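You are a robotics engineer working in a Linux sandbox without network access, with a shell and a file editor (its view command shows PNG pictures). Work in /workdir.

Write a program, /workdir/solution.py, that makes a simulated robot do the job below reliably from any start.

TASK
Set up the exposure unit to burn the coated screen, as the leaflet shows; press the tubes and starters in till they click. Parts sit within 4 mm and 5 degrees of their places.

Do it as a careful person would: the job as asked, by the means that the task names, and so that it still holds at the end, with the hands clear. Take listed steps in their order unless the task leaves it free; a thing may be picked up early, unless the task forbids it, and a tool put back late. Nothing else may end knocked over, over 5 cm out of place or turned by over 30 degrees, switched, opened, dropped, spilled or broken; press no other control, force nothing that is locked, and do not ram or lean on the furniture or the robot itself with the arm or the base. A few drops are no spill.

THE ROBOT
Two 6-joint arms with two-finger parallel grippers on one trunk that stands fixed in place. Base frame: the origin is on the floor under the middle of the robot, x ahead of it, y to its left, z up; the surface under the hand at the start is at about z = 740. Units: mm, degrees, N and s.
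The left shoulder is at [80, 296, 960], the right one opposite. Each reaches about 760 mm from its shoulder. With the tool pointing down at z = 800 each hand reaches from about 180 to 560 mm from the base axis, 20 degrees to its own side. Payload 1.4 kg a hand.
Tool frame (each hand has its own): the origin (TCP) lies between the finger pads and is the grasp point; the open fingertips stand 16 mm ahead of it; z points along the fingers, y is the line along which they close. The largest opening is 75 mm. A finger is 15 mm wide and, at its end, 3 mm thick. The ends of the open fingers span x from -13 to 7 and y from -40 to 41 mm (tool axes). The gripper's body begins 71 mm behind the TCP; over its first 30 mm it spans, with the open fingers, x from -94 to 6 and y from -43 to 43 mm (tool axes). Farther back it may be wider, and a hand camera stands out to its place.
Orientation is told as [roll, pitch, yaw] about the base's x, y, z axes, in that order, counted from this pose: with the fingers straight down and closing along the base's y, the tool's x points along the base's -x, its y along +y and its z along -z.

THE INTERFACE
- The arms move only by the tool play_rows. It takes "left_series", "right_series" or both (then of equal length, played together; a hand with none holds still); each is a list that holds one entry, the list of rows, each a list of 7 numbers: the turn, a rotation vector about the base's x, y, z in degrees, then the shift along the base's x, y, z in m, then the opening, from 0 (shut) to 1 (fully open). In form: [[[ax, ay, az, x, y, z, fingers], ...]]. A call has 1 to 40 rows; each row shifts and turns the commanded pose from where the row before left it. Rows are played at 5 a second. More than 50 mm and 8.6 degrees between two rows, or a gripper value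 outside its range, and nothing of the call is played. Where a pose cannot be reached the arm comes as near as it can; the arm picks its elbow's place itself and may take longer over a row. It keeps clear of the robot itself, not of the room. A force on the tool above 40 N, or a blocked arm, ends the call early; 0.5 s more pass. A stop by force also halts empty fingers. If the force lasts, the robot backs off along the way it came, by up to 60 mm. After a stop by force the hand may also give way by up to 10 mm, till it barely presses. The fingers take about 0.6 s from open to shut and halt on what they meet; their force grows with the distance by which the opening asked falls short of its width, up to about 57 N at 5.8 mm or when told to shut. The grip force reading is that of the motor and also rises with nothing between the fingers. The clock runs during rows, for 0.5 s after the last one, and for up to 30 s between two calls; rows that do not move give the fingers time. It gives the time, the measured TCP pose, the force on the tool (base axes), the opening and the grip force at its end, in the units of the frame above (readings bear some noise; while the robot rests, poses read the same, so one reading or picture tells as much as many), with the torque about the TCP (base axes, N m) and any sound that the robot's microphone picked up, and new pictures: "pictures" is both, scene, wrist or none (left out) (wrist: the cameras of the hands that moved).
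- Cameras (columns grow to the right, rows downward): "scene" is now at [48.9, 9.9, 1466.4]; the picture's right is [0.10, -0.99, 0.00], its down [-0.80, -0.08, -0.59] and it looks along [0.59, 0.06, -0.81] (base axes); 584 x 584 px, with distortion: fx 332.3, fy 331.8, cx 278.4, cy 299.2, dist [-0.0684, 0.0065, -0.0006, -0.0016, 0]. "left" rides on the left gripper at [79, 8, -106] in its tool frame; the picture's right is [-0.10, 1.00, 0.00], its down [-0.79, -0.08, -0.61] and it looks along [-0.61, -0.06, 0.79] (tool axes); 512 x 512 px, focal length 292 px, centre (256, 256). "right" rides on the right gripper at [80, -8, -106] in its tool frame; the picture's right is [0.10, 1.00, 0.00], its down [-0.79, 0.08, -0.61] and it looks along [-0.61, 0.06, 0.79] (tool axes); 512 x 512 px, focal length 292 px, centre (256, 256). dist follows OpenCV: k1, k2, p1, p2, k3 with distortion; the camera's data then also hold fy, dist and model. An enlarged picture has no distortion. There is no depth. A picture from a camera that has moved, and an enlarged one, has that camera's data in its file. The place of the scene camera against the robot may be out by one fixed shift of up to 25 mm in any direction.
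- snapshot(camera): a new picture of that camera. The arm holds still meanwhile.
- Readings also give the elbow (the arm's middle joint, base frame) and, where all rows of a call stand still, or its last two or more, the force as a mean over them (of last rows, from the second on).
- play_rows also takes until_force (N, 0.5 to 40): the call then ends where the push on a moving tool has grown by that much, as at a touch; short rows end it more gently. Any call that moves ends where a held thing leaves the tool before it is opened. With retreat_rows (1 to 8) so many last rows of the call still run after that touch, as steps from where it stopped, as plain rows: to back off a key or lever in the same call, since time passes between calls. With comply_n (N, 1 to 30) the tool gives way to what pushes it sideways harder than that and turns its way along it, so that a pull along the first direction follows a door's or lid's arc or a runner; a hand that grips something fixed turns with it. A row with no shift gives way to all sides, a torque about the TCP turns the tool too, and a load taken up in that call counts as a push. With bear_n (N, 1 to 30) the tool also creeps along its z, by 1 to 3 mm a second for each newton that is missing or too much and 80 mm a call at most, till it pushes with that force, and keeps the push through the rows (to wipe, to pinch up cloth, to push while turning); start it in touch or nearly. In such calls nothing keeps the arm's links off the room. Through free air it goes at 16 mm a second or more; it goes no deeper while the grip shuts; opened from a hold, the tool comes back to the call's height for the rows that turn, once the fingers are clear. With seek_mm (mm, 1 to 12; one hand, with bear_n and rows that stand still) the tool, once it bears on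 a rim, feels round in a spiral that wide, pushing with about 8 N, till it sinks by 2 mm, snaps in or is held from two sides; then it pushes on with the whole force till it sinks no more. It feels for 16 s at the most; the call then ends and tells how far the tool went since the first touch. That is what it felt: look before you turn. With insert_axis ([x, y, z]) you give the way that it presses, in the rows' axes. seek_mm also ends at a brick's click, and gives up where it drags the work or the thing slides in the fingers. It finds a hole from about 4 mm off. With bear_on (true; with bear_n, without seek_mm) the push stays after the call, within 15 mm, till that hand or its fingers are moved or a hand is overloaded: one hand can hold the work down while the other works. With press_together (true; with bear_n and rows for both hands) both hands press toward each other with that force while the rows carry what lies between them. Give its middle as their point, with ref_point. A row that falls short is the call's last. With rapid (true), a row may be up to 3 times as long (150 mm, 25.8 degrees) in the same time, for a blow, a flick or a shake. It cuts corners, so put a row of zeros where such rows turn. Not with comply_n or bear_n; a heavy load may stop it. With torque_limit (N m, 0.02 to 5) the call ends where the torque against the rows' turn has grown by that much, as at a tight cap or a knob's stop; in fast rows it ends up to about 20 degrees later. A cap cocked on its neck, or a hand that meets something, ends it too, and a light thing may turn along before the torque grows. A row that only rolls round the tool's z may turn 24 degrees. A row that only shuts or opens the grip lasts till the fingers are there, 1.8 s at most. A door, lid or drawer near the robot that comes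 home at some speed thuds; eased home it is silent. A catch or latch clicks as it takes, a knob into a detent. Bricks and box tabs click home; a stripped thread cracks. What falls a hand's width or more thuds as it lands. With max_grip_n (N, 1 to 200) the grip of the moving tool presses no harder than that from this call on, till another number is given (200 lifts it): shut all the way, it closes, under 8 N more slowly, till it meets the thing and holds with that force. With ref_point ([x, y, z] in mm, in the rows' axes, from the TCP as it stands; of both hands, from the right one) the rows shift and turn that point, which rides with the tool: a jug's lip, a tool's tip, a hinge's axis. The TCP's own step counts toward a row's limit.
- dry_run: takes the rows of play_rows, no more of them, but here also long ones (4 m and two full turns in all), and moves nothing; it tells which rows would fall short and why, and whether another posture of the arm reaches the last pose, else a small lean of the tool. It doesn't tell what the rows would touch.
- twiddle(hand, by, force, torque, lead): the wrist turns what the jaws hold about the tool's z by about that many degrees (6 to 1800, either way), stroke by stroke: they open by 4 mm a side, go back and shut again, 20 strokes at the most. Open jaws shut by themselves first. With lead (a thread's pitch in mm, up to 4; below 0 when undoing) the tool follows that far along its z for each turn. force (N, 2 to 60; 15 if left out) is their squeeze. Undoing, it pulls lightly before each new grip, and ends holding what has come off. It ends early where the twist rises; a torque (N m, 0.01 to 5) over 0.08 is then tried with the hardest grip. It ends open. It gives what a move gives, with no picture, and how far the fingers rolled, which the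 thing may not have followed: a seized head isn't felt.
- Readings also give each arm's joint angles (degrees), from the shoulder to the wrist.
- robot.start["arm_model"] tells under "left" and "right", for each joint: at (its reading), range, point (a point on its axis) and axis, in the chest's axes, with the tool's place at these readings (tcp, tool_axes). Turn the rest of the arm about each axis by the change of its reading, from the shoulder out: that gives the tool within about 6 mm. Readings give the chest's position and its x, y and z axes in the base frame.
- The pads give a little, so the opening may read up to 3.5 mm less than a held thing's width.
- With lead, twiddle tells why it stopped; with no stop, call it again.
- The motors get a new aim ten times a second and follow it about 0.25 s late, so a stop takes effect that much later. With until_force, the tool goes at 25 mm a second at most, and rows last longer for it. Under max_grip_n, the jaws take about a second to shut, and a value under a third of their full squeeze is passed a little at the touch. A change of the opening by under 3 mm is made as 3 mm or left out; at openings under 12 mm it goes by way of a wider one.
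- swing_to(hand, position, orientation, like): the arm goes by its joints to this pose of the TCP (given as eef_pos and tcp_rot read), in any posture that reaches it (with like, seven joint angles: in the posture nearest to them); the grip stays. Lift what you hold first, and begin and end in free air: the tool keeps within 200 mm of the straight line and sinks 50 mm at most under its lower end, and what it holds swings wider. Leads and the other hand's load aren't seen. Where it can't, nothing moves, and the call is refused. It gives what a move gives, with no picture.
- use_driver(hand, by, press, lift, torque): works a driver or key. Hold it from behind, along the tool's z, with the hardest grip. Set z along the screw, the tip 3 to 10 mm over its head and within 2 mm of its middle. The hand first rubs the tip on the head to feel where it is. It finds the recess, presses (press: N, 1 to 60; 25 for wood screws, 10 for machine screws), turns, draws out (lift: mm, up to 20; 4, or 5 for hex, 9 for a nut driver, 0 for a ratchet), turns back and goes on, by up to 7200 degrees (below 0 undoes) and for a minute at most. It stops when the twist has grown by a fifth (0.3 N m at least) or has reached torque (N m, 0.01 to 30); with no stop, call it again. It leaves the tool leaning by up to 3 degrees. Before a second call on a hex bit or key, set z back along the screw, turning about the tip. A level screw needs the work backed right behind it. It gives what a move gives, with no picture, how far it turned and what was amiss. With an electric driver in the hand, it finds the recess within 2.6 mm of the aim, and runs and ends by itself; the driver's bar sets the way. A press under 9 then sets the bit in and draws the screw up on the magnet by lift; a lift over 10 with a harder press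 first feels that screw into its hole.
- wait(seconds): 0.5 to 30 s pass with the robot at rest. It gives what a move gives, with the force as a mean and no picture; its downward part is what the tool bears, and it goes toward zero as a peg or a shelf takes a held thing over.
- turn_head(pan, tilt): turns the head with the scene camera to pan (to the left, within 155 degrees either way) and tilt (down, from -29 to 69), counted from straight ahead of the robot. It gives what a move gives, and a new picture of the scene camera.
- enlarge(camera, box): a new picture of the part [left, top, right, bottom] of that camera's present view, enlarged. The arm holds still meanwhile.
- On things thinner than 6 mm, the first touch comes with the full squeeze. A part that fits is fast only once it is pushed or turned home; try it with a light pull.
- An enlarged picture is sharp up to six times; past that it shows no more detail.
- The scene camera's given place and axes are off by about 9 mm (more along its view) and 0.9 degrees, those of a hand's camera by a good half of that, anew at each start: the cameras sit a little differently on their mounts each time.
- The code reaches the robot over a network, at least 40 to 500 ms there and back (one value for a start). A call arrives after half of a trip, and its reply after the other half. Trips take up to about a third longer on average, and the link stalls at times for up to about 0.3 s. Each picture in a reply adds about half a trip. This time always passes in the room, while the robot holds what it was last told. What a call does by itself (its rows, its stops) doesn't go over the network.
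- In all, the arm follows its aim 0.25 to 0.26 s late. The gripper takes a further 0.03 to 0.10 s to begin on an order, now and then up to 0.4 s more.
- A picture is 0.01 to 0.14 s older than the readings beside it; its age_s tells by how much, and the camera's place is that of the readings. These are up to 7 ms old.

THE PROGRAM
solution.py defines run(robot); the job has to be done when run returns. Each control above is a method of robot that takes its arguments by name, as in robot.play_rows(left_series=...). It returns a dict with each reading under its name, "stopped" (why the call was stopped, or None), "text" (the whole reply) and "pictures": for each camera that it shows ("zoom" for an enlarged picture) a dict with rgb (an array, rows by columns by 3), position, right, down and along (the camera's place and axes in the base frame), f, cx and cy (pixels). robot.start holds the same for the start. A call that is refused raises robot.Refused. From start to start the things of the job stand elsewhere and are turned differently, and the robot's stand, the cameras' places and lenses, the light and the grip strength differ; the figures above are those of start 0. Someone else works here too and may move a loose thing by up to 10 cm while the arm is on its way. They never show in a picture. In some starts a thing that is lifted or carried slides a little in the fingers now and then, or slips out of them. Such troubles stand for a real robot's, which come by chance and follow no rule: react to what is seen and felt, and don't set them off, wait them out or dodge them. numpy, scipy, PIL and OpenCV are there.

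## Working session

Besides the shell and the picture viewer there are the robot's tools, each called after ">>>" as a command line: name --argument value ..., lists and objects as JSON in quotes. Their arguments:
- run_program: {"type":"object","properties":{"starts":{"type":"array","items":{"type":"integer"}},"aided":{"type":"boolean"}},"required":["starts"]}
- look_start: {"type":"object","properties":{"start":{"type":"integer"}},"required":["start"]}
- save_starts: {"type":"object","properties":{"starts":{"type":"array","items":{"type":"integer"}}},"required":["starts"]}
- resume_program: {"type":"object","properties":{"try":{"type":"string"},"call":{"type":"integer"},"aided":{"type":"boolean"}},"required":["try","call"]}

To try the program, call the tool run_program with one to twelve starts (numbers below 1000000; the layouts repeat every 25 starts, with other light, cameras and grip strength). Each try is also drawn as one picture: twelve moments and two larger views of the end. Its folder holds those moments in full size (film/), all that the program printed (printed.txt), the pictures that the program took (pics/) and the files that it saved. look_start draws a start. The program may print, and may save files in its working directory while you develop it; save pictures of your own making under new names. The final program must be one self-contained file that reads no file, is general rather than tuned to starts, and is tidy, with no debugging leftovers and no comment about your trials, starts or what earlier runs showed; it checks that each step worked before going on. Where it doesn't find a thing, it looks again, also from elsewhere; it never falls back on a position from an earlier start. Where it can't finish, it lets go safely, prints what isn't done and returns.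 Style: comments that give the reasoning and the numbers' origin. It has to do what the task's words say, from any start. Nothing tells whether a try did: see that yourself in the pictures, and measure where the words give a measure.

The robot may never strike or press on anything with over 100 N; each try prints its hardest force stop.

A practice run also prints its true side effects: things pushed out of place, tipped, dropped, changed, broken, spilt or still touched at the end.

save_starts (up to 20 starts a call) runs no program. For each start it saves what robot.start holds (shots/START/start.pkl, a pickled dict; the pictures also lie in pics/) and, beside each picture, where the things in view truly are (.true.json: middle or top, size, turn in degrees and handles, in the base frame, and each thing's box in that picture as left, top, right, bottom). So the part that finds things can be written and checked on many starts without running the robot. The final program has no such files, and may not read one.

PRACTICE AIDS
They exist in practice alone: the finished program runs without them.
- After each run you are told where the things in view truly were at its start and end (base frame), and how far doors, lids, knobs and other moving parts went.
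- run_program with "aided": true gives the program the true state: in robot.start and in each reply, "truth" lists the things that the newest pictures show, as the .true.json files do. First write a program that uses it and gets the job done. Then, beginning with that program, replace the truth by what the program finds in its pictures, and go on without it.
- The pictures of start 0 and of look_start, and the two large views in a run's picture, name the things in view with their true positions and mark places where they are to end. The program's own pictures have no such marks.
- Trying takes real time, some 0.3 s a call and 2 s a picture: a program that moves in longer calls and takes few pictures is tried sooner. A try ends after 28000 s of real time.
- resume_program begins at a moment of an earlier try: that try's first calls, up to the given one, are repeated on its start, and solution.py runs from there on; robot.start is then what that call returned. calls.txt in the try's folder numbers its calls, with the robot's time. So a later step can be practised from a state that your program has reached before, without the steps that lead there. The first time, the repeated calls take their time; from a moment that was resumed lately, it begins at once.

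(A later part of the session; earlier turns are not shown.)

```bash
cd /workdir && cat src/60_robot.py src/20_model.py; cat dev/full.py; cat dev/hooks.py; cat tools/ck.py
```

```text
# ------------------------------------------------------------------------------------------------
# The robot. Its readings and its cameras' places are off by millimetres and degrees, so one Kalman
# filter holds these errors together with the poses of all things, and every picture corrects both.
# ------------------------------------------------------------------------------------------------

class Belief:
    def __init__(self):
        self.x, self.P = np.zeros(0), np.zeros((0, 0))

    def add(self, cov):
        """New unknowns; gives their slots in the state."""
        self.x, self.P = np.r_[self.x, np.zeros(len(cov))], block_diag(self.P, cov)
        return np.arange(len(self.x) - len(cov), len(self.x))

    def fade(self, slots, keep, cov):
        """Keep that share of some unknowns and add fresh doubt to them."""
        self.x[slots] *= keep
        self.P[slots] *= keep
        self.P[:, slots] *= keep
        self.P[np.ix_(slots, slots)] += cov

    def expect(self, measure):
        """The pose that measure(state) should have, and its slopes along all unknowns."""
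        poses = measure(self.x + .01 * np.eye(len(self.x) + 1, len(self.x), -1))
        return poses[0], gap(poses[1:], poses[0]).T / .01

    def surprise(self, slopes, noise, info, pull):
        """The square of how many standard deviations a measured pose would move what is expected."""
        cov = slopes @ self.P @ slopes.T + noise
        weights = np.linalg.solve(np.eye(6) + info @ cov, pull)
        return weights @ cov @ weights

    def learn(self, slopes, noise, info, pull):
        """Take in a measured pose that comes as normal equations, which may be singular."""
        gain = self.P @ slopes.T @ inv(np.eye(6) + info @ (slopes @ self.P @ slopes.T + noise))
        self.x = self.x + gain @ pull
        self.P = self.P - gain @ info @ slopes @ self.P
        self.P = (self.P + self.P.T) / 2


class Thing:
    """Something that lies on the table, or rides on a carrier: an arm or another thing."""

    def __init__(self, belief, kind):
        self.belief, self.kind, self.model, self.slots = belief, kind, kind.model, belief.add(np.eye(6))
        self.carrier, self.base, self.lost, self.lifted, self.clicked = None, None, True, False, False
        self.tried = []  # the grips that have been tried since a move of it last went well

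    def put(self, T, cov, carrier=None):
        frame = carrier.pose() if carrier else np.eye(4)
        self.carrier, self.base, self.lost = carrier, inv(frame) @ T, False
        self.belief.fade(self.slots, 0, np.zeros((6, 6)))
        self.doubt(cov)

    def known(self):
        return not self.lost and (not isinstance(self.carrier, Thing) or self.carrier.known())

    def imagined(self, T):
        """A stand-in that lies at T, for planning ahead."""
        twin = copy.copy(self)
        twin.carrier, twin.base = None, nudge(T, -self.belief.x[self.slots])
        return twin

    def doubt(self, cov):
        cov = self.unspun(cov)
        self.belief.fade(self.slots, 1, turned(cov, self.carrier.pose()[:3, :3].T) if self.carrier else cov)

    def unspun(self, cov):
        """A covariance without the spin of a round thing, which no picture can tell."""
        axis = self.pose()[:3, 2] * self.kind.round
        keep = block_diag(np.eye(3), np.eye(3) - np.outer(axis, axis))
        return keep @ cov @ keep

    def freedom(self):
        """How it may have moved unnoticed: pushed over the table, slid in the fingers, or within its seat."""
        if self.carrier is None:
            return spread(10, 10, 3, 3, 3, 8) if self.kind in PARTS else spread(10, 10, 0, 0, 0, 4)
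        return self.unspun(spread(4, 4, 4, 7, 7, 7)) if isinstance(self.carrier, Arm) else spread(1, 1, .1, .1, .1, .7)

    def pose(self, x=None):
        x = self.belief.x if x is None else x
        local = nudge(self.base, x[..., self.slots])
        return self.carrier.pose(x) @ local if self.carrier else local


class Eye:
    """A camera. correction(state) carries its given pose into its true one."""

    def __init__(self, robot, belief, name):
        self.robot, self.belief, self.name = robot, belief, name
        self.lens = robot.start['pictures'][name]

    def camera(self, view=None):
        """Its true pose, or that of a view made of what it sees now."""
        return self.correction(self.belief.x) @ (view or self).given

    def picture(self, points, margin=0.):
        """A view that is enlarged, up to four times, on the points and so many mm around them."""
        lens, size = self.lens, len(self.lens['rgb'])
        seen = apply(inv(self.camera()), points)
        depth = np.maximum(seen[:, 2:], 30)
        flat = np.clip(seen[:, :2] / depth, -1.2, 1.2)
        k1, k2 = lens.get('dist', (0, 0))[:2]
        squared = (flat ** 2).sum(1, keepdims=True)
        pixels = (lens['cx'], lens['cy']) + lens['f'] * flat * (1 + k1 * squared + k2 * squared ** 2)
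        low, high = (pixels - margin * lens['f'] / depth).min(0), (pixels + margin * lens['f'] / depth).max(0)
        low, high = np.clip([low, high], 0, size)
        least = max(size / 8, 56 * lens['f'] / depth.mean())  # no pixel finer than the models are true, 0.2 mm
        half = min(max((high - low).max() / 2, least), size / 2)
        if half > .45 * size:
            return View(self.robot.snapshot(camera=self.name)['pictures'][self.name])
        middle = np.clip((low + high) / 2, half, size - half)
        box = np.r_[middle - half, middle + half].tolist()
        return View(self.robot.enlarge(camera=self.name, box=box)['pictures']['zoom'])


class Head(Eye):
    def __init__(self, robot, belief):
        super().__init__(robot, belief, 'scene')
        self.given = View(self.lens).given
        self.offset = belief.add(spread(12, 12, 12))  # the one fixed shift of up to 25 mm
        self.mount = belief.add(spread(5, 5, 8, .6, .6, .6))

    def correction(self, x):
        mount = nudge(np.eye(4), x[..., self.mount])
        return pose(p=x[..., self.offset]) @ self.given @ mount @ inv(self.given)

    def face(self, pan, tilt):
        view = View(self.robot.turn_head(pan=float(pan), tilt=float(tilt))['pictures']['scene'])
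        self.given = view.given
        return view


class Arm(Eye):
    """An arm with its gripper and camera. It is told true poses, and works out what to command.

    The readings are off mainly by a fixed angle in each joint, the most in the wrist, in such a
    way that the TCP is about right in the middle of the arm's own half of the table. What that
    leaves unexplained is the play: about 1 mm and 0.3 degrees that change as the arm moves on.
    """
    PLAY = spread(1.2, 1.2, 1.2, .35, .35, .35)
    STIFFNESS = np.array([80, 80, 80, 10, 10, 10])  # N m per radian: force readings over the joints' lag

    def __init__(self, robot, belief, name):
        super().__init__(robot, belief, name)
        self.side = 1 if name == 'left' else -1
        self.middle = inverse(self.side, shift(420, 250 * self.side, 800) @ DOWN)[0]
        self.parked = np.array([20. * self.side, -15, -20, -10, 0, 0])  # out of the scene camera's view and the other's way
        self.zeros = belief.add(spread(1, 1, 1.3, 2.7, 1.7, 2.4))
        self.offset = belief.add(spread(4, 4, 4))
        self.mount = belief.add(spread(3.5, 3.5, 5, .35, .35, .35))
        self.play = belief.add(self.PLAY)
        self.reading = self.command = self.read(robot.start)
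        self.seat = inv(self.reading) @ View(self.lens).given  # of the camera on the tool
        self.lag = np.zeros(6)  # of the joints behind their command, in free air
        self.adrift = False  # whether the robot has changed the command, which is then known only roughly
        self.opening, self.held = 75., None
        self.note(robot.start)

    def read(self, reply):
        R = Rotation.from_euler('xyz', reply[self.name + '_tcp_rot'], degrees=True).as_matrix()
        return pose(R @ DOWN[:3, :3], reply[self.name + '_eef_pos'])

    def note(self, reply):
        """Take over the readings of a reply; the play is new after some 150 mm or 40 degrees."""
        before, self.reading = self.reading, self.read(reply)
        step = gap(self.reading, before)
        keep = np.exp(-(1 + norm(step[:3])) / 150 - norm(step[3:]) / 40)
        self.belief.fade(self.play, keep, (1 - keep ** 2) * self.PLAY)
        self.angles, self.given = inverse(self.side, self.reading)[0], self.reading @ self.seat
        self.astray = np.abs(np.multiply(reply[self.name + '_joint angles'][:2], (-self.side, 1)) - self.angles[:2]).max() > 5
        self.width, self.force = reply[self.name + '_width'], np.array(reply[self.name + '_force'])
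        if self.held and self.held.kind.clicks and 'snap' in reply['text'].partition('heard:')[2]:
            self.held.clicked = True

    def drift(self, x):
        """The shift that goes with the joints' errors."""
        erring = forward(self.side, self.middle + x[..., self.zeros])
        return x[..., self.offset] + x[..., self.play[:3]] + forward(self.side, self.middle)[:3, 3] - erring[..., :3, 3]

    def pose(self, x=None, angles=None):
        """The tool's true pose, now or at other readings of the joints."""
        x = self.belief.x if x is None else x
        T = forward(self.side, (self.angles if angles is None else angles) + x[..., self.zeros])
        return nudge(T, np.concatenate([self.drift(x), x[..., self.play[3:]]], -1))

    def angles_for(self, T):
        """What the joints read when the tool truly is at T, and the reach to spare there."""
        x = self.belief.x
        angles, spare = inverse(self.side, nudge(T, -np.r_[self.drift(x), x[self.play[3:]]]))
        return angles - x[self.zeros], spare

    def correction(self, x):
        return self.pose(x) @ self.seat @ nudge(np.eye(4), x[..., self.mount]) @ inv(self.given)

    def send(self, commands, speed=45, rest=0, **options):
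        """Move the command through these poses, so many mm a row, and stay for some rows."""
        rows = []
        for command in commands:
            step, self.command = gap(command, self.command), command
            count = int(stride(step) / speed) + 1
            rows += [np.r_[step[3:] / count, step[:3] / count / 1000, self.opening / 75].tolist()] * count
        rows += [[0.] * 6 + [self.opening / 75]] * rest
        for i in range(0, len(rows), 40):
            reply = self.robot.play_rows(**{self.name + '_series': [rows[i:i + 40]]}, **options)
            self.note(reply)
            short = commands and 'out of reach' in reply['text']
            if reply['stopped'] or short:  # a stop sets the command to what is read just then, which a load shifts by 20 mm
                self.command, self.adrift = self.reading, True
            if self.held and self.width < 3:
                self.held.lost, self.held = True, None
                raise Trouble(f'something has slipped out of the {self.name} hand')
            if reply['stopped'] or short:
                raise Blocked(f'the {self.name} arm ' + ('was stopped' if reply['stopped'] else 'fell short'))

    def unwind(self):
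        """Park by the joints. No rows lead back from a posture that is astray: elbow down, or reaching backward."""
        T = forward(self.side, self.parked)
        angles = Rotation.from_matrix(T[:3, :3] @ DOWN[:3, :3]).as_euler('xyz', degrees=True)
        self.note(self.robot.swing_to(hand=self.name, position=T[:3, 3].tolist(), orientation=angles.tolist(),
                                      like=[-20, -15, 0, 70, 80, 90, 0]))
        self.command, self.adrift = T, False

    def aim(self, angles):
        """The command for these readings of the joints; it leads by what they lagged before."""
        return forward(self.side, np.clip(angles + self.lag, LOWEST + 1, HIGHEST - 1))

    def levers(self, angles, point=(0, 0, 0)):
        """How a point on the tool shifts with each joint, in m per radian."""
        places = apply(forward(self.side, angles + .01 * np.eye(7, 6, -1)), [point])[:, 0]
        return (places[1:] - places[0]) / np.radians(10)

    def follow(self, angles, speed=45, free=True):
        """Go through these readings of the joints. Where that ends in free air, the lag is measured anew."""
        self.send(list(self.aim(angles)), speed)
        if not free:
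            return
        if np.abs(self.levers(self.angles) @ self.force).max() > 7:  # friction and the heaviest part read as 4.5 N m
            raise Blocked(f'the {self.name} arm is held up')
        if self.adrift:  # the arm itself shows best where its command is
            self.send([], rest=1)
            self.command, self.adrift = self.aim(self.angles), False
            self.send([self.aim(angles[-1])], speed)
        self.lag = inverse(self.side, self.command)[0] - self.angles

    def move(self, T, speed=20, free=True):
        self.follow([self.angles_for(T)[0]], speed, free)

    def bearing(self, T, force, point=(0, 0, 0)):
        """The command to bear straight down at T: each soft joint is to go on by the angle that gives its torque."""
        angles = self.angles_for(T)[0]
        return self.aim(angles - np.degrees(self.levers(angles, point)[:, 2] * force / self.STIFFNESS))

    def push(self, T, force):
        """Bear down at T, in single rapid rows; this may end as Blocked.

        The command leads by 4 to 10 mm for each newton. The robot takes three rows without headway,
        or a lead of 120 mm, for a blocked arm; it then eases off, but has pressed for half a second.
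        """
        lead = stride(gap(self.bearing(T, 20), self.bearing(T, 0))) / 20
        if force * lead > 105:
            self.send([self.bearing(T, 105 / lead)], 149, rapid=True)
        self.send([self.bearing(T, min(force, 245 / lead))], 149, rapid=True)

    def open(self, width):
        """The fingers need 0.6 s for their whole way and may start 0.5 s late."""
        if abs(min(width, 75) - self.opening) >= 3:
            self.opening = float(min(width, 75))
            self.send([], rest=3)

    def shut(self, squeeze):
        self.opening = 0.
        self.send([], rest=6, max_grip_n=squeeze)


class Trouble(Exception):
    """A step has gone wrong in a way that a fresh look and another try may mend."""


class Blocked(Trouble):
    """An arm has met something that does not give way."""
# ------------------------------------------------------------------------------------------------
# Models: things are built of convex solids, each of one material.
# ------------------------------------------------------------------------------------------------

# A material's usual colour in the pictures, the spread of its log brightness and how widely its hue
# varies (1 for paint, more for metal that mirrors what is around it). Only the differences across
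# an edge are ever used, so the light and a camera's colour cast drop out. What lies behind a model
# is taken for the first one, the wood of the table. Anything may lie behind a finger, so it is
# given that same colour, which expects no particular step.
MATERIALS = {
    'wood': ((150, 122, 78), .35, 1), 'blue': ((62, 95, 122), .4, 1), 'black': ((42, 42, 42), .35, 1),
    'hole': ((20, 18, 16), .3, 1), 'white': ((185, 182, 170), .3, 1), 'floor': ((135, 132, 128), .45, 1),
    'yellow': ((205, 165, 35), .3, 1), 'purple': ((78, 55, 125), .35, 1), 'orange': ((190, 95, 38), .3, 1),
    'green': ((45, 115, 62), .3, 1), 'lamp': ((185, 178, 195), .3, 1), 'film': ((175, 175, 178), .3, 1),
    'beech': ((160, 125, 75), .35, 1), 'steel': ((85, 85, 85), .6, 1), 'mirror': ((82, 72, 55), .5, 3),
    'cap': ((130, 118, 95), .6, 4), 'chrome': ((130, 135, 125), .7, 1),
    'cradle': ((105, 75, 45), .35, 1), 'finger': ((150, 122, 78), .4, 1),
    'board': ((160, 130, 80), .35, 1), 'room': ((110, 110, 105), 1, 6),
    'hand': ((48, 47, 46), .4, 1), 'clear': ((0, 0, 0), 1, 1)}
MATERIAL = {name: i for i, name in enumerate(MATERIALS)}


def block(x0, x1, y0, y1, z0, z1):
    return np.array([(x, y, z) for x in (x0, x1) for y in (y0, y1) for z in (z0, z1)], float)


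def prism(axis, start, end, section):
    """A section of (across, z) points, drawn out along 'x' or 'y'."""
    return np.array([(a, u, z) if axis == 'x' else (u, a, z) for a in (start, end) for u, z in section], float)


def lathe(profile, x=0, y=0, sides=24):
    """A profile of (radius, z) points, spun about an upright axis through x, y."""
    a = np.arange(sides) * 2 * np.pi / sides
    return np.vstack([np.c_[x + r * np.cos(a), y + r * np.sin(a), np.full(sides, z)] for r, z in profile])


def placed(solids, T):
    return [(apply(T, points), *rest) for points, *rest in solids]


def mirrored(solids, *axes):
    """The solids together with their mirror images along the given axes."""
    for axis in axes:
        solids = solids + [(points * (1 - 2 * axis), *rest) for points, *rest in solids]
    return solids


class Model:
    """Solids are (corner points, material) or (corner points, material, radius of the edges).

    'clear' solids are in the way but not seen; 'hand' solids hide things but are not looked for.
    """

    def __init__(self, solids):
        self.source, self.solids, edges, normals, rounding = solids, [], [], [], []
        for points, material, *radius in solids:
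            hull = ConvexHull(points)
            planes = hull.equations
            same = np.abs(planes[:, None] - planes[None]).max(2) < 1e-4
            self.solids.append((planes[np.unique(same.argmax(1))], MATERIAL[material], points))
            for i, (face, neighbours) in enumerate(zip(hull.simplices, hull.neighbors)):
                for k, j in enumerate(neighbours):
                    if i < j and not same[i, j] and material not in ('clear', 'hand'):
                        edges.append(points[np.delete(face, k)])
                        normals.append(planes[[i, j], :3])
                        rounding.append(sum(radius))
        self.edges, self.normals, self.rounding = np.array(edges), np.array(normals), np.array(rounding)
        self.boxes = np.array([(points.min(0), points.max(0)) for *_, points in self.solids])
        self.centres, self.radii = self.boxes.mean(1), norm(self.boxes[:, 1] - self.boxes[:, 0], axis=1) / 2
        self.opaque = np.array([material != MATERIAL['clear'] for _, material, _ in self.solids])
        points = np.vstack([points for *_, points in self.solids])
        self.corners = points[ConvexHull(points).vertices]
        self.middle, self.radius = self.centres.mean(0), norm(np.ptp(points, axis=0)) / 2


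def cast(bodies, rays):
    """Depth, body, material and normal where unit rays from the origin first meet the (model, pose) bodies."""
    depth, body = np.full(len(rays), np.inf), np.full(len(rays), -1)
    material, normal = np.zeros(len(rays), int), np.zeros((len(rays), 3))
    for number, (model, T) in enumerate(bodies):
        R = T[:3, :3]
        origin, directions = -R.T @ T[:3, 3], rays @ R
        centres = model.centres - origin
        near = (centres ** 2).sum(1)[:, None] - (centres @ directions.T) ** 2 < model.radii[:, None] ** 2
        for k in np.flatnonzero(near.any(1) & model.opaque):
            planes, stuff, _ = model.solids[k]
            i = np.flatnonzero(near[k])
            slope = directions[i] @ planes[:, :3].T
            t = -(planes[:, :3] @ origin + planes[:, 3]) / np.where(np.abs(slope) < 1e-9, 1e-9, slope)
            entries = np.where(slope <= -1e-9, t, -np.inf)
            entry = entries.max(1)
            hit = (entry < np.where(slope > -1e-9, t, np.inf).min(1)) & (entry > 0) & (entry < depth[i])
            i = i[hit]
            depth[i], body[i], material[i] = entry[hit], number, stuff
            normal[i] = planes[entries.argmax(1)[hit], :3] @ R.T
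    return depth, body, material, normal
import sys
sys.path.insert(0,'/workdir/dev')
from hooks import *
def run(robot):
    core.run(Counted(robot))
"""debug hooks: logs to log.txt, overlays to ov/, checkpoints to ck_*.pkl"""
from dbg import *
import core,os,builtins,io,traceback
LOG=open('log.txt','w',buffering=1);os.makedirs('ov',exist_ok=True)
def log(*a): builtins.print(*a,file=LOG)
DUMP=('pad','film','screen','glass');N=[0];last={};CALLS=[0];DATA=[]
class Counted:
    def __init__(s,r): s._r=r;s.start=r.start;s.Refused=r.Refused
    def __getattr__(s,n):
        f=getattr(s._r,n)
        def g(**k):
            CALLS[0]+=1;r=f(**k);last['r']=r
            if r.get('truth'): last['truth']=r['truth']
            return r
        return g
_loc=core.locate
def loc(view,model,M,cov,others=(),starts=3):
    f=_loc(view,model,M,cov,others,starts);last.setdefault('fits',[]).append((view,model,M,f,others));return f
core.locate=loc
def sd(th):
    _,S=th.belief.expect(th.pose);return np.sqrt(np.diag(S@th.belief.P@S.T))
_m=World.measure
def measure(w,eye,view,thing,*a,**k):
    last['fits']=[];before=thing.pose();r=_m(w,eye,view,thing,*a,**k)
    view,model,M,f,others=max(last['fits'],key=lambda e:e[3].score);last.setdefault('drawn',[]).append((model,f.M,others,thing.kind.name,f.score));last['view']=view
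    if thing.kind.name in DUMP and r and eye.name!='scene':
        os.makedirs('fits',exist_ok=True);ok,png=cv2.imencode('.png',view.rgb)
        ident=lambda m:next((k for k,v in SHARED.items() if v is m),None) or ('hand',float(2*m.solids[0][2][:,1].min()+.6))
        pickle.dump(dict(png=png,f=view.f,centre=view.centre,given=view.given,M=f.M,score=f.score,held=isinstance(thing.carrier,Arm),others=[(ident(m),T) for m,T in others]),open(f'fits/{N[0]+1:03d}_{thing.kind.name}.pkl','wb'))
    log(f'  look{N[0]+1}',eye.name,thing.kind.name,r,'sc',[round(float(e[3].score),2) for e in last['fits']],'n',f.count,'innov',turn6(gap(f.M,M),eye.camera()),'moved',gap(thing.pose(),before).round(1))
    return r
World.measure=measure
_look=World.look
def look(w,*a,**k):
    last['drawn']=[];r=_look(w,*a,**k);N[0]+=1;D=last['drawn']
    Image.fromarray(draw(last['view'],[d[:3] for d in D],text=f'{N[0]} '+' '.join('%s %.2f'%(d[3][:4],d[4]) for d in D))).save(f'ov/{N[0]:03d}.jpg',quality=88)
    return r
def turn6(g,T): return np.r_[T[:3,:3]@g[:3],T[:3,:3]@g[3:]].round(1)
World.look=look
_cal=World.calibrate_camera
def cal(w,arm):
    last['fits']=[];r=_cal(w,arm);log('  fingers',arm.name,round(last['fits'][0][3].score,2),w.belief.x[arm.mount]);return r
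World.calibrate_camera=cal
_note=Arm.note
def note(arm,r):
    _note(arm,r)
    if 'r' not in last: return
    snd=[l for l in r['text'].splitlines() if not l.startswith(('t:','left_','right_','chest','head','left joints','right joints','stops so far'))]
    log('   ',arm.name[0],'c%d t%.0f'%(CALLS[0],r['t']),'at',arm.reading[:3,3].round(1),'lag',gap(arm.command,arm.reading)[:3].round(1),(inverse(arm.side,arm.command)[0]-arm.angles).round(1),'sp%.0f'%inverse(arm.side,arm.reading)[1],'F',arm.force.round(0),'w',arm.width,*snd)
Arm.note=note
_push=Arm.push
def push(arm,T,f):
    try: _push(arm,T,f)
    finally: log('       push',f,'miss',gap(T,arm.pose()).round(1))
Arm.push=push
_disp=core.displacement
def disp(*a):
    r=_disp(*a);log('       displacement %.1f'%r,*a[3:]);return r
core.displacement=disp
_find=World.find
def find(w,eye,top,kind,effort):
    L=[t for t in (w.case,w.leaflet,*w.parts) if t.kind is kind and t.lost];last['fits']=[];_find(w,eye,top,kind,effort)
    if L: log('  find',eye.name,kind.name,effort,[None if t.lost else t.pose()[:3,3].round() for t in L],[round(float(e[3].score),2) for e in last['fits']])
World.find=find
_survey=World.survey
def survey(w,eye,top):
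    _survey(w,eye,top);N[0]+=1;cam=inv(eye.camera(top));log('  survey picture',N[0])
    Image.fromarray(draw(top,[(t.model,cam@t.pose(),[]) for t in w.things()])).save(f'ov/{N[0]:03d}.jpg',quality=88)
World.survey=survey
_move=Arm.move
def move(arm,T,*a,**k):
    _move(arm,T,*a,**k);log('       miss',gap(T,arm.pose()).round(1))
Arm.move=move
def traced(cls,name):
    f=getattr(cls,name)
    def g(*a,**k):
        show=lambda v:v.kind.name if isinstance(v,Thing) else v.name if isinstance(v,(Eye,Kind)) else 'Leg(%s %.1f last=%s lean %.0f)'%(v.arm.name,v.cost,v.last,angle_between((v.target@v.hold)[:3,2],-Z)) if isinstance(v,Leg) else '%.1f'%v if isinstance(v,float) else str(v) if isinstance(v,(int,str,bool,np.bool_,type(None))) else '.'
        log('>>',name,*map(show,a[1:]),'c%d'%CALLS[0],time.strftime('%H:%M:%S'))
        try: r=f(*a,**k)
        except Exception as e: log('!!',name,repr(e),'' if isinstance(e,Trouble) else traceback.format_exc());raise
        log('<<',name,show(r));return r
    setattr(cls,name,g)
for n,f in list(vars(Job).items()):
    if callable(f) and n not in('__init__','go','park','watch','attempt','work','search'): traced(Job,n)
_press=Job.press
def press(job,T):
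    r=_press(job,T);th=job.leg.thing;P=th.pose();g=gap(P,T@inv(job.leg.arm.pose())@P);R=job.world.case.pose()[:3,:3].T
    log('       home',th.kind.name,r,np.r_[R@g[:3],R@g[3:]].round(1));return r
Job.press=press
_att=Job.attempt
def attempt(job,action,*a):
    if not job.leg: checkpoint(job)
    return _att(job,action,*a)
Job.attempt=attempt
NAMES=dict(glass='plate',film='positive')
def truth(robot,kind,near):
    r=robot.snapshot(camera='scene');C=[t for t in r.get('truth',[]) if t['name'].endswith(NAMES.get(kind.name,kind.name))]
    return min(C,key=lambda t:norm(np.array(t['centre'])-near)) if C else None
def snap(robot,cam,name,w=None,point=None,size=80):
    if point is None: im=robot.snapshot(camera=cam)['pictures'][cam]['rgb']
    else: im=w.head.picture(np.array([point]),size).rgb
    N[0]+=1;Image.fromarray((255*(im/255.)**.75).astype(np.uint8)).save(f'ov/{N[0]:03d}.jpg',quality=88);log('  pic',N[0],name)
SHARED={k:v for k,v in vars(core).items() if isinstance(v,Kind)};SHARED.update({k+'.model':v.model for k,v in list(SHARED.items())})
def checkpoint(job,base=0):
    class P(pickle.Pickler):
        def persistent_id(s,o): return 'robot' if isinstance(o,Counted) else 'troubles' if o is job.troubles else next((k for k,v in SHARED.items() if v is o),None) if isinstance(o,(Kind,Model)) else None
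    P(open(f'ck_{CALLS[0]}.pkl','wb')).dump(job);log('CHECKPOINT',CALLS[0])
def restore(robot,path):
    class U(pickle.Unpickler):
        def persistent_load(s,k): return robot if k=='robot' else (Trouble,robot.Refused,np.linalg.LinAlgError) if k=='troubles' else SHARED[k]
    CALLS[0]=int(path.split('_')[-1][:-4]);return U(open(path,'rb')).load()

def resume(robot,path):
    robot=Counted(robot);job=restore(robot,path)
    try:
        if not job.seated: job.attempt(job.prepare)
        while len(job.seated)<len(STEPS): job.attempt(job.advance)
    except Trouble as t: print('Giving up',t)
    job.attempt(job.rest);print('seated',len(job.seated))
import sys;sys.path.insert(0,'/workdir/dev')
from dbg import *
import core,glob,re
SHARED={k:v for k,v in vars(core).items() if isinstance(v,Kind)};SHARED.update({k+'.model':v.model for k,v in list(SHARED.items())})
def ck(path):
    class U(pickle.Unpickler):
        def persistent_load(s,k): return None if k=='robot' else (Trouble,) if k=='troubles' else SHARED[k]
    return U(open(path,'rb')).load()
def cks(run): return sorted(glob.glob(f'/workdir/runs/{run}/ck_*.pkl'),key=lambda p:int(p.split('_')[-1][:-4]))
def at_step(run,n):
    for p in cks(run):
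        j=ck(p)
        if len(j.seated)==n and not j.world.case.lost: r=j
        elif len(j.seated)>n: break
    return r
Thing.tried=[]
```

```bash
cd /workdir && grep -n -E "find|look|survey|>>|!!|<<" runs/052_start40/log.txt | cut -c1-220 | head -80; cat tools/b.sh tools/show.sh; cat dev/surv.py
```

```text
4:>> prepare 0 c2 13:44:22
5:>> overviews c2 13:44:22
6:<< overviews .
9:  find scene case 1 [array([530.,  12., 740.])] [0.87, 0.87, 0.26, 0.17, 0.15, 0.57, 0.58, 0.88]
10:  find scene glass 1 [array([733., 399., 742.])] [0.52, 0.49, 0.14, 0.15, 0.25, 0.56, 0.51, 0.85]
11:  find scene film 1 [array([ 674., -254.,  728.])] [0.68, 0.43, 0.32, 0.1, 0.36, 0.74]
12:  find scene screen 1 [array([498., 468., 721.])] [0.82, 0.38, 0.45, 0.22, 0.27, 0.83]
13:  find scene pad 1 [None] [0.71, 0.5, 0.48, 0.33, 0.3, 0.72, 0.54, 0.5]
14:  find scene pad 2 [array([ 742., -410.,  722.])] [0.74, 0.5, 0.29, 0.51, 0.43, 0.76]
15:  find scene tube 1 [array([ 556., -258.,  727.]), array([ 455., -247.,  728.]), array([ 595., -408.,  726.])] [0.85, 0.0, 0.69, 0.74, 0.86, 0.05, 0.0, 0.23, 0.27, 0.88, 0.8, 0.81]
16:  find scene starter 1 [array([ 455., -403.,  731.]), array([ 452., -564.,  731.]), array([ 518., -465.,  731.])] [0.9, 0.86, 0.92, 0.6, 0.45, 0.48, 0.54, 0.28, 0.3, 0.92, 0.95, 0.89]
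17:  find scene weight 1 [array([660., 256., 735.]), array([566., 217., 737.])] [0.86, 0.88, 0.5, 0.0, 0.49, 0.0, 0.0, 0.86, 0.86]
18:  survey picture 1
20:  look2 left case True sc [0.79, 0.79] n 1560 innov [ 8.  -6.2  2.6  0.  -0.7  1.4] moved [ 3.9 -5.6  0.   0.  -0.   0. ]
22:  look3 left case True sc [0.84] n 1312 innov [ 4.6  0.7  5.2 -0.1 -0.8 -0. ] moved [ 2.6 -1.   0.  -0.  -0.  -0.3]
25:  look4 right case True sc [0.82] n 1583 innov [-1.5 12.1  3.2  1.1 -0.8  3.4] moved [ 1.4  2.4 -0.   0.   0.   0.2]
27:  look5 right case True sc [0.82] n 1613 innov [2.2 0.8 1.6 0.2 0.1 0.2] moved [0.7 0.6 0.  0.  0.  0.1]
28:>> inspect screen c38 13:45:46
31:  look6 left screen True sc [0.41, 0.72] n 577 innov [-24.8 -10.7  24.2  -0.9   0.5  -0.5] moved [-23.2 -10.   22.6  -0.8   0.4  -0.5]
32:<< inspect None
33:>> inspect glass c41 13:45:55
35:  look7 left glass True sc [0.87] n 956 innov [-8.2  0.9  6.   0.5 -0.1 -0.1] moved [-6.5 -0.5  5.3  0.3 -0.   0. ]
36:<< inspect None
37:>> inspect weight c43 13:45:58
39:  look8 left weight True sc [0.9] n 271 innov [-28.7  -9.4  27.3  -0.1   2.9   0. ] moved [-28.   -9.5  25.7  -0.1   2.9   0. ]
40:<< inspect None
41:>> inspect weight c45 13:46:01
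43:  look9 left weight True sc [0.91] n 265 innov [-25.   -7.1  25.4  -0.1   3.3  -0.2] moved [-24.3  -7.1  23.8  -0.1   3.2   0. ]
44:<< inspect None
45:>> inspect tube c47 13:46:03
48:  look10 right tube True sc [0.74, 0.65] n 254 innov [-23.1  13.1  28.1   1.8   0.2  -0.1] moved [-22.2  11.9  26.2   1.4  -0.1  -0.1]
49:<< inspect None
50:>> inspect film c50 13:46:10
52:  look11 right film True sc [0.85] n 485 innov [-17.3   4.   19.1   0.8   0.9   0.6] moved [-15.4   4.4  17.8   0.9   0.8   0.5]
53:<< inspect None
54:>> inspect tube c52 13:46:15
56:  look12 right tube True sc [0.63, 0.62] n 249 innov [-11.5   5.1  19.2   0.2   0.1   0.2] moved [-10.5   4.8  18.    0.4  -0.    0.4]
57:<< inspect None
58:>> inspect starter c54 13:46:18
60:  look13 right starter True sc [0.88] n 251 innov [-13.4   9.   24.6   0.2   0.3   0.3] moved [-11.8   7.7  22.5   0.1  -0.    0.2]
61:<< inspect None
62:>> inspect tube c56 13:46:22
64:  look14 right tube True sc [0.84] n 248 innov [-13.8  13.8  25.2  -2.    0.   -0.5] moved [-13.2  12.5  24.   -1.8  -0.   -0.3]
65:<< inspect None
66:>> inspect pad c58 13:46:27
68:  look15 right pad True sc [0.84] n 773 innov [-17.2   6.3  23.2  -1.9   0.6  -1.2] moved [-16.3   6.9  21.6  -1.8   0.7  -1.2]
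69:<< inspect None
70:>> inspect starter c60 13:46:30
72:  look16 right starter True sc [0.87] n 261 innov [-10.4   9.1  24.4   0.5  -0.5   1.1] moved [-9.5  8.5 22.7  0.2 -0.6  1.1]
73:<< inspect None
74:>> inspect starter c62 13:46:32
76:  look17 right starter True sc [0.92] n 241 innov [-3.9  1.  16.8  0.3 -0.7  1.8] moved [-3.5  1.7 14.8  0.2 -0.8  1.7]
77:<< inspect None
78:>> drag Leg(left 3.6 last=True lean 10) c64 13:47:06
79:>> grip Leg(left 3.6 last=True lean 10) c64 13:47:06
83:  look18 left case True sc [0.79, 0.79] n 1185 innov [-1.6  0.2 -3.6 -0.   0.1 -0.3] moved [ 0.1  0.5 -0.  -0.   0.  -0.1]
87:  look19 left case True sc [0.74, 0.74] n 904 innov [-1.2 -0.9 -1.1 -0.2 -0.1 -0. ] moved [-0.2  0.1 -0.  -0.   0.   0. ]
96:<< grip True
97:>> slide left . c74 13:47:36
113:<< slide None
114:>> let_go c88 13:47:54
120:<< let_go None
121:>> inspect case c91 13:47:57
124:  look20 left case True sc [0.81] n 1491 innov [-0.3  2.5 -1.2 -0.1  0.1 -0.3] moved [-0.1  2.4 -0.  -0.   0.  -0.3]
125:<< inspect None
126:<< drag None
127:<< prepare False
128:>> prepare 0 c94 13:48:01
129:>> overviews c94 13:48:01
130:<< overviews .
131:<< prepare True
133:>> advance 0 c94 13:48:15
134:>> overviews c94 13:48:15
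135:<< overviews .
136:>> carry Leg(right 5.9 last=True lean 10) case c94 13:48:15
137:>> grip Leg(right 5.9 last=True lean 10) c94 13:48:15
141:  look21 right tube True sc [0.92] n 251 innov [ 0.1 -0.3  4.3 -1.7  0.1 -0.1] moved [ 0.   0.3  2.  -1.   0.1 -0. ]
145:  look22 right tube True sc [0.92] n 256 innov [ 0.3  0.7 -0.1 -0.3  0.1  0.1] moved [ 0.1  0.3  0.  -0.   0.   0. ]
154:<< grip True
155:>> lift c104 13:48:37
#!/bin/bash
# compact brief: only legs with something unusual, or all with -a
cd /workdir; A=0; [ "$1" = -a ] && { A=1; shift; }
for r in "$@"; do for d in runs/${r}*; do python tools/brief.py $d | sed 's/ p6([^|]*p\([0-9]*\)([-0-9.]*) |/ ..p\1 |/' | awk -v A=$A 'A||/=====|!!|STOP|\?\]| d \(|S[0-9][0-9]|D[3-9]|THUD|p3[26]|a[0-9.]* .*p.* a[0-9]/' | cut -c1-${W:-260}; done; done
#!/bin/bash
# show.sh run c0 c1
awk -v a=$2 -v b=$3 '{if(match($0,/ c[0-9]+ /)) c=substr($0,RSTART+2,RLENGTH-3)+0} c>=a&&c<=b{print}' runs/$1/log.txt | sed 's/  */ /g; s/; the commanded pose is now.*//' | cut -c1-${4:-200}
import sys;sys.path.insert(0,'/workdir/dev')
import hooks,core
from hooks import *
S=[];_st=core.stencils
def st(*a):
    for M,s in _st(*a): S.append(round(float(s),2));yield M,s
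core.stencils=st
def run(robot):
    robot=Counted(robot);job=Job(robot);w=job.world
    for arm in w.arms: w.calibrate_camera(arm)
    eye,top=next(job.overviews());truth=robot.snapshot(camera='scene')['truth']
    pickle.dump((top.rgb,top.f,top.centre,top.given),open('top.pkl','wb'))
    w.survey(eye,top);o=[];off=None
    for th in w.things(w.leaflet):
        name={'glass':'plate','film':'positive','board':'glass board'}.get(th.kind.name,th.kind.name);P=th.pose()
        C=[t for t in truth if t['name'].endswith(name)]
        if not C: o.append(name+'?');continue
        T=min(C,key=lambda t:norm(P[:2,3]-t['centre'][:2]));d=P[:2,3]-T['centre'][:2]
        if off is None: off=d
        if norm(d-off)>14: o.append('%s d%.0f'%(name,norm(d-off)))
    L=w.leaflet
    open('survey.txt','w').write(' '.join(map(str,['stencils',S,'leaflet',None if L.lost else (L.pose()[:2,3]-w.case.pose()[:2,3]).round(),'LOST',[t.kind.name for t in w.lost()],*o]))+'\n')
```

```bash
cd /workdir && cat tools/fake.py; cat tools/find3.py; ls runs/052_start40 runs/052_start40/pics | head -60; cat src/40_vision.py
```

```text
import sys;sys.path.insert(0,'/workdir/dev')
from dbg import *
import core
NAMES=dict(glass='plate',film='positive')
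class Fake:
    def __init__(s,n):
        s.start=pickle.load(open(f'/workdir/shots/{n}/start.pkl','rb'));s.L=pickle.load(open(f'/workdir/runs/008_start{n}/log.pkl','rb'))
        s.truth=pickle.load(open(f'/workdir/runs/008_start{n}/truth.pkl','rb'))+[t for t in json.load(open(f'/workdir/shots/{n}/pics/000_scene.true.json'))['things']]
def world(n):
    r=Fake(n);w=World(r)
    for a in w.arms: a.note(dict(r.L[0]['read'],text=''))
    V=[View(e['pic']) for e in r.L if e['name'] in('scene','tile')];w.head.given=V[0].given
    w.top=overhead(V,V[0].given,REGION);w.head.picture=lambda p,m:pick(r,w,p);w.truth=r.truth
    return w
def pick(r,w,p):
    c=p.mean(0)
    if np.ptp(p,axis=0).max()>290: return w.top
    e=min((e for e in r.L if e['name'].startswith('z_')),key=lambda e:norm(e['truth']['centre']-c))
    return View(e['pic']) if norm(e['truth']['centre']-c)<50 else w.top
import sys;sys.path.insert(0,'/workdir/tools')
from fake import *
_loc=core.locate;F=[]
def loc(*a): f=_loc(*a);F.append(f);return f
core.locate=loc
_learn=World.learn;R=[]
def learn(w,eye,view,th,fit): R.append((th,fit.score,E[0]));return _learn(w,eye,view,th,fit)
World.learn=learn
_find=World.find;E=[0]
def find(w,eye,top,kind,e): E[0]=e;_find(w,eye,top,kind,e)
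World.find=find
for n in map(int,sys.argv[1:]):
    w=world(n);R.clear();t0=time.time();w.survey(w.head,w.top);o=[]
    for th,sc,e in R:
        name=NAMES.get(th.kind.name,th.kind.name);P=th.pose()
        T=min((t for t in w.truth if t['name'].endswith(name)),key=lambda t:norm(P[:2,3]-t['centre'][:2]));d=norm(P[:2,3]-T['centre'][:2])
        tilt=angle_between(P[:3,2],Z)
        if e>1 or sc<.78 or d>35 or (not th.kind.round and abs(tilt-T['tilt'])>3): o.append('%s e%d %.2f d%.0f tilt %.0f/%d'%(th.kind.name,e,sc,d,tilt,T['tilt']))
    print(n,'%.0fs'%(time.time()-t0),'LOST',[t.kind.name for t in w.lost()],' | '.join(o),flush=True)
runs/052_start40:
calls.txt
ck_128.pkl
ck_179.pkl
ck_2.pkl
ck_94.pkl
film
film.png
fits
log.txt
ov
pics
printed.txt
solution.py

runs/052_start40/pics:
000_left.json
000_left.png
000_right.json
000_right.png
000_scene.json
000_scene.png
001_zoom.json
001_zoom.png
002_zoom.json
002_zoom.png
006_scene.json
006_scene.png
007_zoom.json
007_zoom.png
008_zoom.json
008_zoom.png
009_zoom.json
009_zoom.png
010_zoom.json
010_zoom.png
011_zoom.json
011_zoom.png
012_zoom.json
012_zoom.png
013_zoom.json
013_zoom.png
014_zoom.json
014_zoom.png
015_zoom.json
015_zoom.png
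017_zoom.json
017_zoom.png
018_zoom.json
018_zoom.png
020_zoom.json
020_zoom.png
021_zoom.json
021_zoom.png
022_zoom.json
022_zoom.png
023_zoom.json
023_zoom.png
024_zoom.json
024_zoom.png
# ------------------------------------------------------------------------------------------------
# Vision: a model's pose in a camera's frame is found by laying its edges on those of the picture.
# ------------------------------------------------------------------------------------------------

def tone(rgb):
    """Log brightness, log red over green and log green over blue; 12 levels calm the dark pixels."""
    return np.log(np.asarray(rgb, np.float32) + 12) @ np.float32([[1 / 3, 1, 0], [1 / 3, -1, 1], [1 / 3, 0, -1]])


# For each pair of materials: the step of tone that their edge should show, in units of its spread.
# Where that is under 1.3 the step may have either sign, and any change of brightness will do.
_TONES = tone([colour for colour, _, _ in MATERIALS.values()])
_VARIANCES = np.square([(brightness, .07 * hue, .1 * hue) for _, brightness, hue in MATERIALS.values()])
STEP_SPREAD = np.sqrt(_VARIANCES[:, None] + _VARIANCES[None])
STEP = (_TONES[:, None] - _TONES[None]) / STEP_SPREAD
CONTRAST = norm(STEP, axis=2)
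SIGNED = CONTRAST > 1.3
DIRECTIONS = 24  # into which edges are sorted for the coarse search


def sorted_direction(normals):
    return np.round(heading(normals) * DIRECTIONS / 360).astype(int) % DIRECTIONS


class View:
    """A picture without distortion. `given` is the camera's pose as the robot tells it."""

    def __init__(self, picture):
        self.rgb, self.f, self.size = picture['rgb'], picture['f'], np.array(picture['rgb'].shape[1::-1])
        self.centre = np.array([picture['cx'], picture['cy']]) - .5  # pixels' middles at whole numbers
        if 'dist' in picture:
            lens, ideal = (np.array([[self.f, 0, self.centre[0]], [0, fy, self.centre[1]], [0, 0, 1]])
                           for fy in (picture['fy'], self.f))
            self.rgb = cv2.undistort(self.rgb, lens, np.array(picture['dist'], float), None, ideal)
        self.smooth = cv2.GaussianBlur(self.rgb.astype(np.float32), (0, 0), .8)
        u, _, v = np.linalg.svd(np.c_[picture['right'], picture['down'], picture['along']])
        self.given = pose(u @ v, picture['position'])
        self.maps = {}

    def pixel(self, points):
        return self.centre + self.f * points[..., :2] / np.maximum(points[..., 2:], 1)

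    def ray(self, pixels):
        return unit(np.c_[(pixels - self.centre) / self.f, np.ones(len(pixels))])

    def linearise(self, M, points):
        """The pixels of a model's points at pose M, and how they move as M is nudged."""
        arms = points @ M[:3, :3].T
        seen = arms + M[:3, 3]
        moves = np.concatenate([np.broadcast_to(np.eye(3), (len(points), 3, 3)),
                                np.radians(1) * np.cross(np.eye(3), arms[:, None])], 1)
        slopes = (moves[..., :2] - moves[..., 2:] * (seen[:, :2] / seen[:, 2:])[:, None]) / seen[:, 2, None, None]
        return self.pixel(seen), self.f * slopes.transpose(0, 2, 1)

    def samples(self, model, M, others, spacing):
        """Points on the model's visible edges, some pixels apart, with what lies on either side."""
        eye = inv(M)[:3, 3]
        facing = np.einsum('ekj,ej->ek', model.normals, eye - model.edges[:, 0]) > 0
        crease = facing.all(1) & (model.normals.prod(1).sum(1) < .75)  # a gentler one does not show
        ends = apply(M, model.edges)
        edge = np.flatnonzero(((facing.sum(1) == 1) | crease) & (ends[..., 2].max(1) > 25))
        lengths = np.minimum(norm(np.diff(self.pixel(ends[edge]), axis=1)[:, 0], axis=1), 1500) / spacing
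        counts = np.diff(np.floor(np.r_[0, np.cumsum(lengths)] + .5)).astype(int)
        edge = np.repeat(edge, counts)
        part = (np.arange(len(edge)) - np.repeat(np.cumsum(counts) - counts, counts) + .5) / np.repeat(counts, counts)
        along = model.edges[edge, 1] - model.edges[edge, 0]
        points = model.edges[edge, 0] + along * part[:, None]
        seen = apply(M, points)
        pixels = self.pixel(seen)
        bodies = [(model, M), *others]
        keep = np.flatnonzero((seen[:, 2] > 25) & (pixels > 3).all(1) & (pixels < self.size - 4).all(1))
        keep = keep[cast(bodies, unit(seen[keep]))[0] > norm(seen[keep], axis=1) - .5]
        edge, along, points, pixels = edge[keep], along[keep], points[keep], pixels[keep]
        normals = unit(self.pixel(apply(M, points + .1 * unit(along))) - pixels + 1e-12)[:, ::-1] * (-1, 1)
        rays = self.ray(np.vstack([pixels + 1.5 * normals, pixels - 1.5 * normals]))
        _, body, stuff, faces = cast(bodies, rays)
        sights = rays @ self.given[:3, :3].T
        ground = self.given[:2, 3] + sights[:, :2] * (TABLE - self.given[2, 3]) / np.minimum(sights[:, 2:], -1e-6)
        stuff[(body < 0) & (np.abs(ground - (600, 0)) > (400, 750)).any(1)] = MATERIAL['room']
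        # Bare metal looks brown where it mirrors the table, and grey where it mirrors the room.
        rising = (rays - 2 * faces * (rays * faces).sum(1, keepdims=True)) @ self.given[2, :3] > -.1
        for brown, grey in (('mirror', 'steel'), ('cap', 'chrome')):
            stuff[(stuff == MATERIAL[brown]) & rising] = MATERIAL[grey]
        stuff, faces = stuff.reshape(2, -1), faces.reshape(2, -1, 3)
        own = (body == 0).reshape(2, -1).any(0)  # else the edge is that of something in front
        keep = own & ((stuff[0] != stuff[1]) | (faces.prod(0).sum(1) < .75))
        # A rounded edge shows a little inside the sharp one, and as a crease it is blurred.
        both, radius = model.normals[edge].sum(1), model.rounding[edge]
        outward = unit(np.cross(along, eye - points))
        outward *= np.sign((outward * both).sum(1, keepdims=True))
        points = points + radius[:, None] * (np.where(crease[edge, None], unit(both), outward) - both)
        weights = np.clip(CONTRAST[stuff[0], stuff[1]] / 3, .2, 1) * np.where(crease[edge] & (radius > 0), .5, 1)
        # Long edges of one direction must not outvote the few that fix a tube's place along itself.
        direction = sorted_direction(normals) % (DIRECTIONS // 2)
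        weights *= np.minimum(1, .2 * keep.sum() / np.bincount(direction, keep)[direction].clip(1))
        normals = normals * np.where(stuff[0] < stuff[1], -1, 1)[:, None]
        return points[keep], normals[keep], np.sort(stuff, 0)[::-1, keep], weights[keep]

    def peaks(self, pixels, normals, pairs, reach):
        """How well the picture's edges along each normal suit the pair of materials, and where they lie."""
        steps = np.arange(-reach - 3, reach + 4)
        lines = pixels[:, None] + steps[:, None] * normals[:, None]
        sideways = normals[:, None, ::-1] * (1.5, -1.5)
        colours = sum(cv2.remap(self.smooth, np.float32(lines + k * sideways), None, cv2.INTER_LINEAR,
                                borderMode=cv2.BORDER_REPLICATE) for k in (-1, 0, 1)) / 3
        slopes = norm(colours[:, 2:] - colours[:, :-2], axis=2)
        before, slope, after = slopes[:, 1:-3], slopes[:, 2:-2], slopes[:, 3:-1]
        peak = (slope >= before) & (slope > after)
        places = steps[3:-3] + peak * .5 * (before - after) / np.minimum(before - 2 * slope + after, -1e-6)
        strength = np.tanh(slope / (colours[:, 3:-3].mean(2) + 25) / .16)  # a step of a sixth is a clear edge
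        tones, pairs = tone(colours), tuple(pairs)
        step = (tones[:, 5:-1] - tones[:, 1:-5]) / STEP_SPREAD[pairs][:, None]
        alike = (step * STEP[pairs][:, None]).sum(2) / (norm(step, axis=2) * CONTRAST[pairs][:, None] + 1e-6)
        return peak * strength * np.where(SIGNED[pairs][:, None], np.clip((alike - .15) / .5, 0, 1), 1), places

    def response(self, scale, first, second, direction):
        """A shrunk map, 0 to 1, of the edges between two materials that run in one direction."""
        key = scale, first, second, direction
        if scale not in self.maps:
            tones = tone(cv2.resize(self.smooth, None, fx=1 / scale, fy=1 / scale, interpolation=cv2.INTER_AREA))
            self.maps[scale] = [cv2.Sobel(tones, -1, dx, 1 - dx) / 4 for dx in (1, 0)]
        pair = first, second
        if key[:3] not in self.maps:
            # Full marks go to 0.4 of the expected step, or to a change of brightness by a quarter.
            gauge = STEP[pair] / STEP_SPREAD[pair] / CONTRAST[pair] ** 2 / .4 if SIGNED[pair] else X / .25
            self.maps[key[:3]] = [slope @ np.float32(gauge) for slope in self.maps[scale]]
        if key not in self.maps:
            dx, dy = self.maps[key[:3]]
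            c, s = np.float32([f(direction * 2 * np.pi / DIRECTIONS) for f in (np.cos, np.sin)])
            across = dx * c + dy * s
            sharp = np.clip((across if SIGNED[pair] else np.abs(across)) - 1.2 * np.abs(dy * c - dx * s), 0, 1)
            self.maps[key] = .3 * sharp + .7 * cv2.blur(cv2.dilate(sharp, np.ones((3, 3), np.uint8)), (3, 3))
        return self.maps[key]


class Fit:
    """A pose M in the camera's frame; score is the share of the model's edges that the picture bears out.

    info and pull are the normal equations of the picture alone, for a step from M.
    """

    def __init__(self, M, score=0., count=0, info=None, pull=None):
        self.M, self.score, self.count, self.info, self.pull = M, score, count, info, pull


def search(view, model, M, root, others, tries=120):
    """Likely poses around M, best first; root @ root.T is the covariance of M.

    Shapes of the outline are drawn at random, and each is slid over the picture as a whole.
    """
    points, normals, pairs, weights = view.samples(model, M, others, 6)
    if len(points) < 12:
        return
    few = np.linspace(0, len(points) - 1, min(len(points), 220)).astype(int)
    points, normals, pairs, weights = points[few], normals[few], pairs[:, few], np.float32(weights[few])
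    slopes = view.linearise(M, points)[1] @ root
    slide = slopes.mean(0)
    cov = slide @ slide.T + np.eye(2) / 2
    gain = slide.T @ inv(cov)
    reshape = np.eye(6) - gain @ slide
    bend = np.sqrt((np.einsum('ni,nij->nj', normals, slopes @ reshape) ** 2).sum(1).mean())
    span = 2.7 * np.sqrt(cov.diagonal().max())
    scale = int(np.clip(np.ceil(max(span / 30, bend / 2.5)), 2, 6))
    r = int(min(span / scale + 1, 45))
    keys, which = np.unique(np.c_[pairs.T, sorted_direction(normals)], axis=0, return_inverse=True)
    maps = np.stack([view.response(scale, *key) for key in keys])
    border, last = 2 * r + 1, np.array(maps.shape[:0:-1])
    padded = np.pad(maps, ((0, 0), (border, border), (border, border)), constant_values=.25)
    windows = sliding_window_view(padded, (border, border), axis=(1, 2))
    slides = np.stack(np.meshgrid(*[np.arange(-r, r + 1) * scale] * 2), -1)
    unlikely = np.einsum('abi,ij,abj->ab', slides, inv(cov), slides)
    random, found = np.random.default_rng(0), []
    tries = int(np.clip(tries * (bend / scale / 2) ** 2, 4, tries))
    for k in range(tries * 3 // 2):
        z = reshape @ random.normal(size=6)
        z = 1.2 * z * (k > 0) if k < tries else found[k % 3][1] + .4 * z  # the last third polish the best
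        pixels = view.pixel(apply(nudge(M, root @ z), points))
        cells = np.clip(np.round((pixels + .5) / scale - .5).astype(int), -r - 1, last + r) + r + 1
        scores = np.tensordot(weights / weights.sum(), windows[which.ravel(), cells[:, 1], cells[:, 0]], 1)
        scores = scores - .006 * (unlikely + z @ z)
        best = np.unravel_index(scores.argmax(), scores.shape)
        found.append((scores[best], z, gain @ slides[best], pixels + slides[best]))
        found.sort(key=lambda entry: -entry[0])
    given = []
    for _, z, extra, pixels in found:
        if all(np.abs(pixels - other).max() > 3 * scale for other in given):
            given.append(pixels)
            z = z + extra
            for _ in range(2):
                now, slopes = view.linearise(nudge(M, root @ z), points)
                A = (slopes @ root).reshape(-1, 6)
                z = z + np.linalg.solve(A.T @ A + np.eye(6) * len(points) * .05, A.T @ (pixels - now).ravel())
            yield nudge(M, root @ z), scale


def refine(view, model, M, expected, root, others, reaches, spacing=5):
    """Pull the model's edges onto the picture's, looking so many pixels to either side."""
    for reach in reaches:
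        points, normals, pairs, weights = view.samples(model, M, others, spacing)
        if len(points) < 12:
            return Fit(M)
        start, rows = view.pixel(apply(M, points)), np.arange(len(points))
        strengths, places = view.peaks(start, normals, pairs, reach)
        for tolerance in np.geomspace(reach / 1.6, max(reach / 5, .7), 5):
            pixels, slopes = view.linearise(M, points)
            slopes = np.einsum('ni,nij->nj', normals, slopes)
            misses = places - ((pixels - start) * normals).sum(1)[:, None]
            likely = strengths * np.exp(-.5 * (misses / tolerance) ** 2)
            best = likely.argmax(1)
            trusted = slopes * (likely[rows, best] * weights / (2 * tolerance) ** 2)[:, None]
            info = trusted.T @ slopes
            pull = trusted.T @ misses[rows, best] + info @ gap(M, expected)
            M = nudge(expected, root @ np.linalg.solve(root.T @ info @ root + np.eye(6), root.T @ pull))
    score = (strengths * np.exp(-.5 * (misses / 1.2) ** 2)).max(1) @ weights / weights.sum()
    return Fit(M, score, len(points), info, pull - info @ gap(M, expected))


def locate(view, model, expected, cov, others=(), starts=3):
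    """The best fit of a model that is expected at a pose with that covariance."""
    root = np.linalg.cholesky(cov + 1e-6 * np.eye(6))
    fits = [refine(view, model, M, expected, root, others, (2 * scale + 1, 4), 7)
            for _, (M, scale) in zip(range(starts), search(view, model, expected, root, others))]
    best = max(fits, key=lambda fit: fit.score, default=Fit(expected))
    return refine(view, model, best.M, expected, root, others, (4, 3))
```

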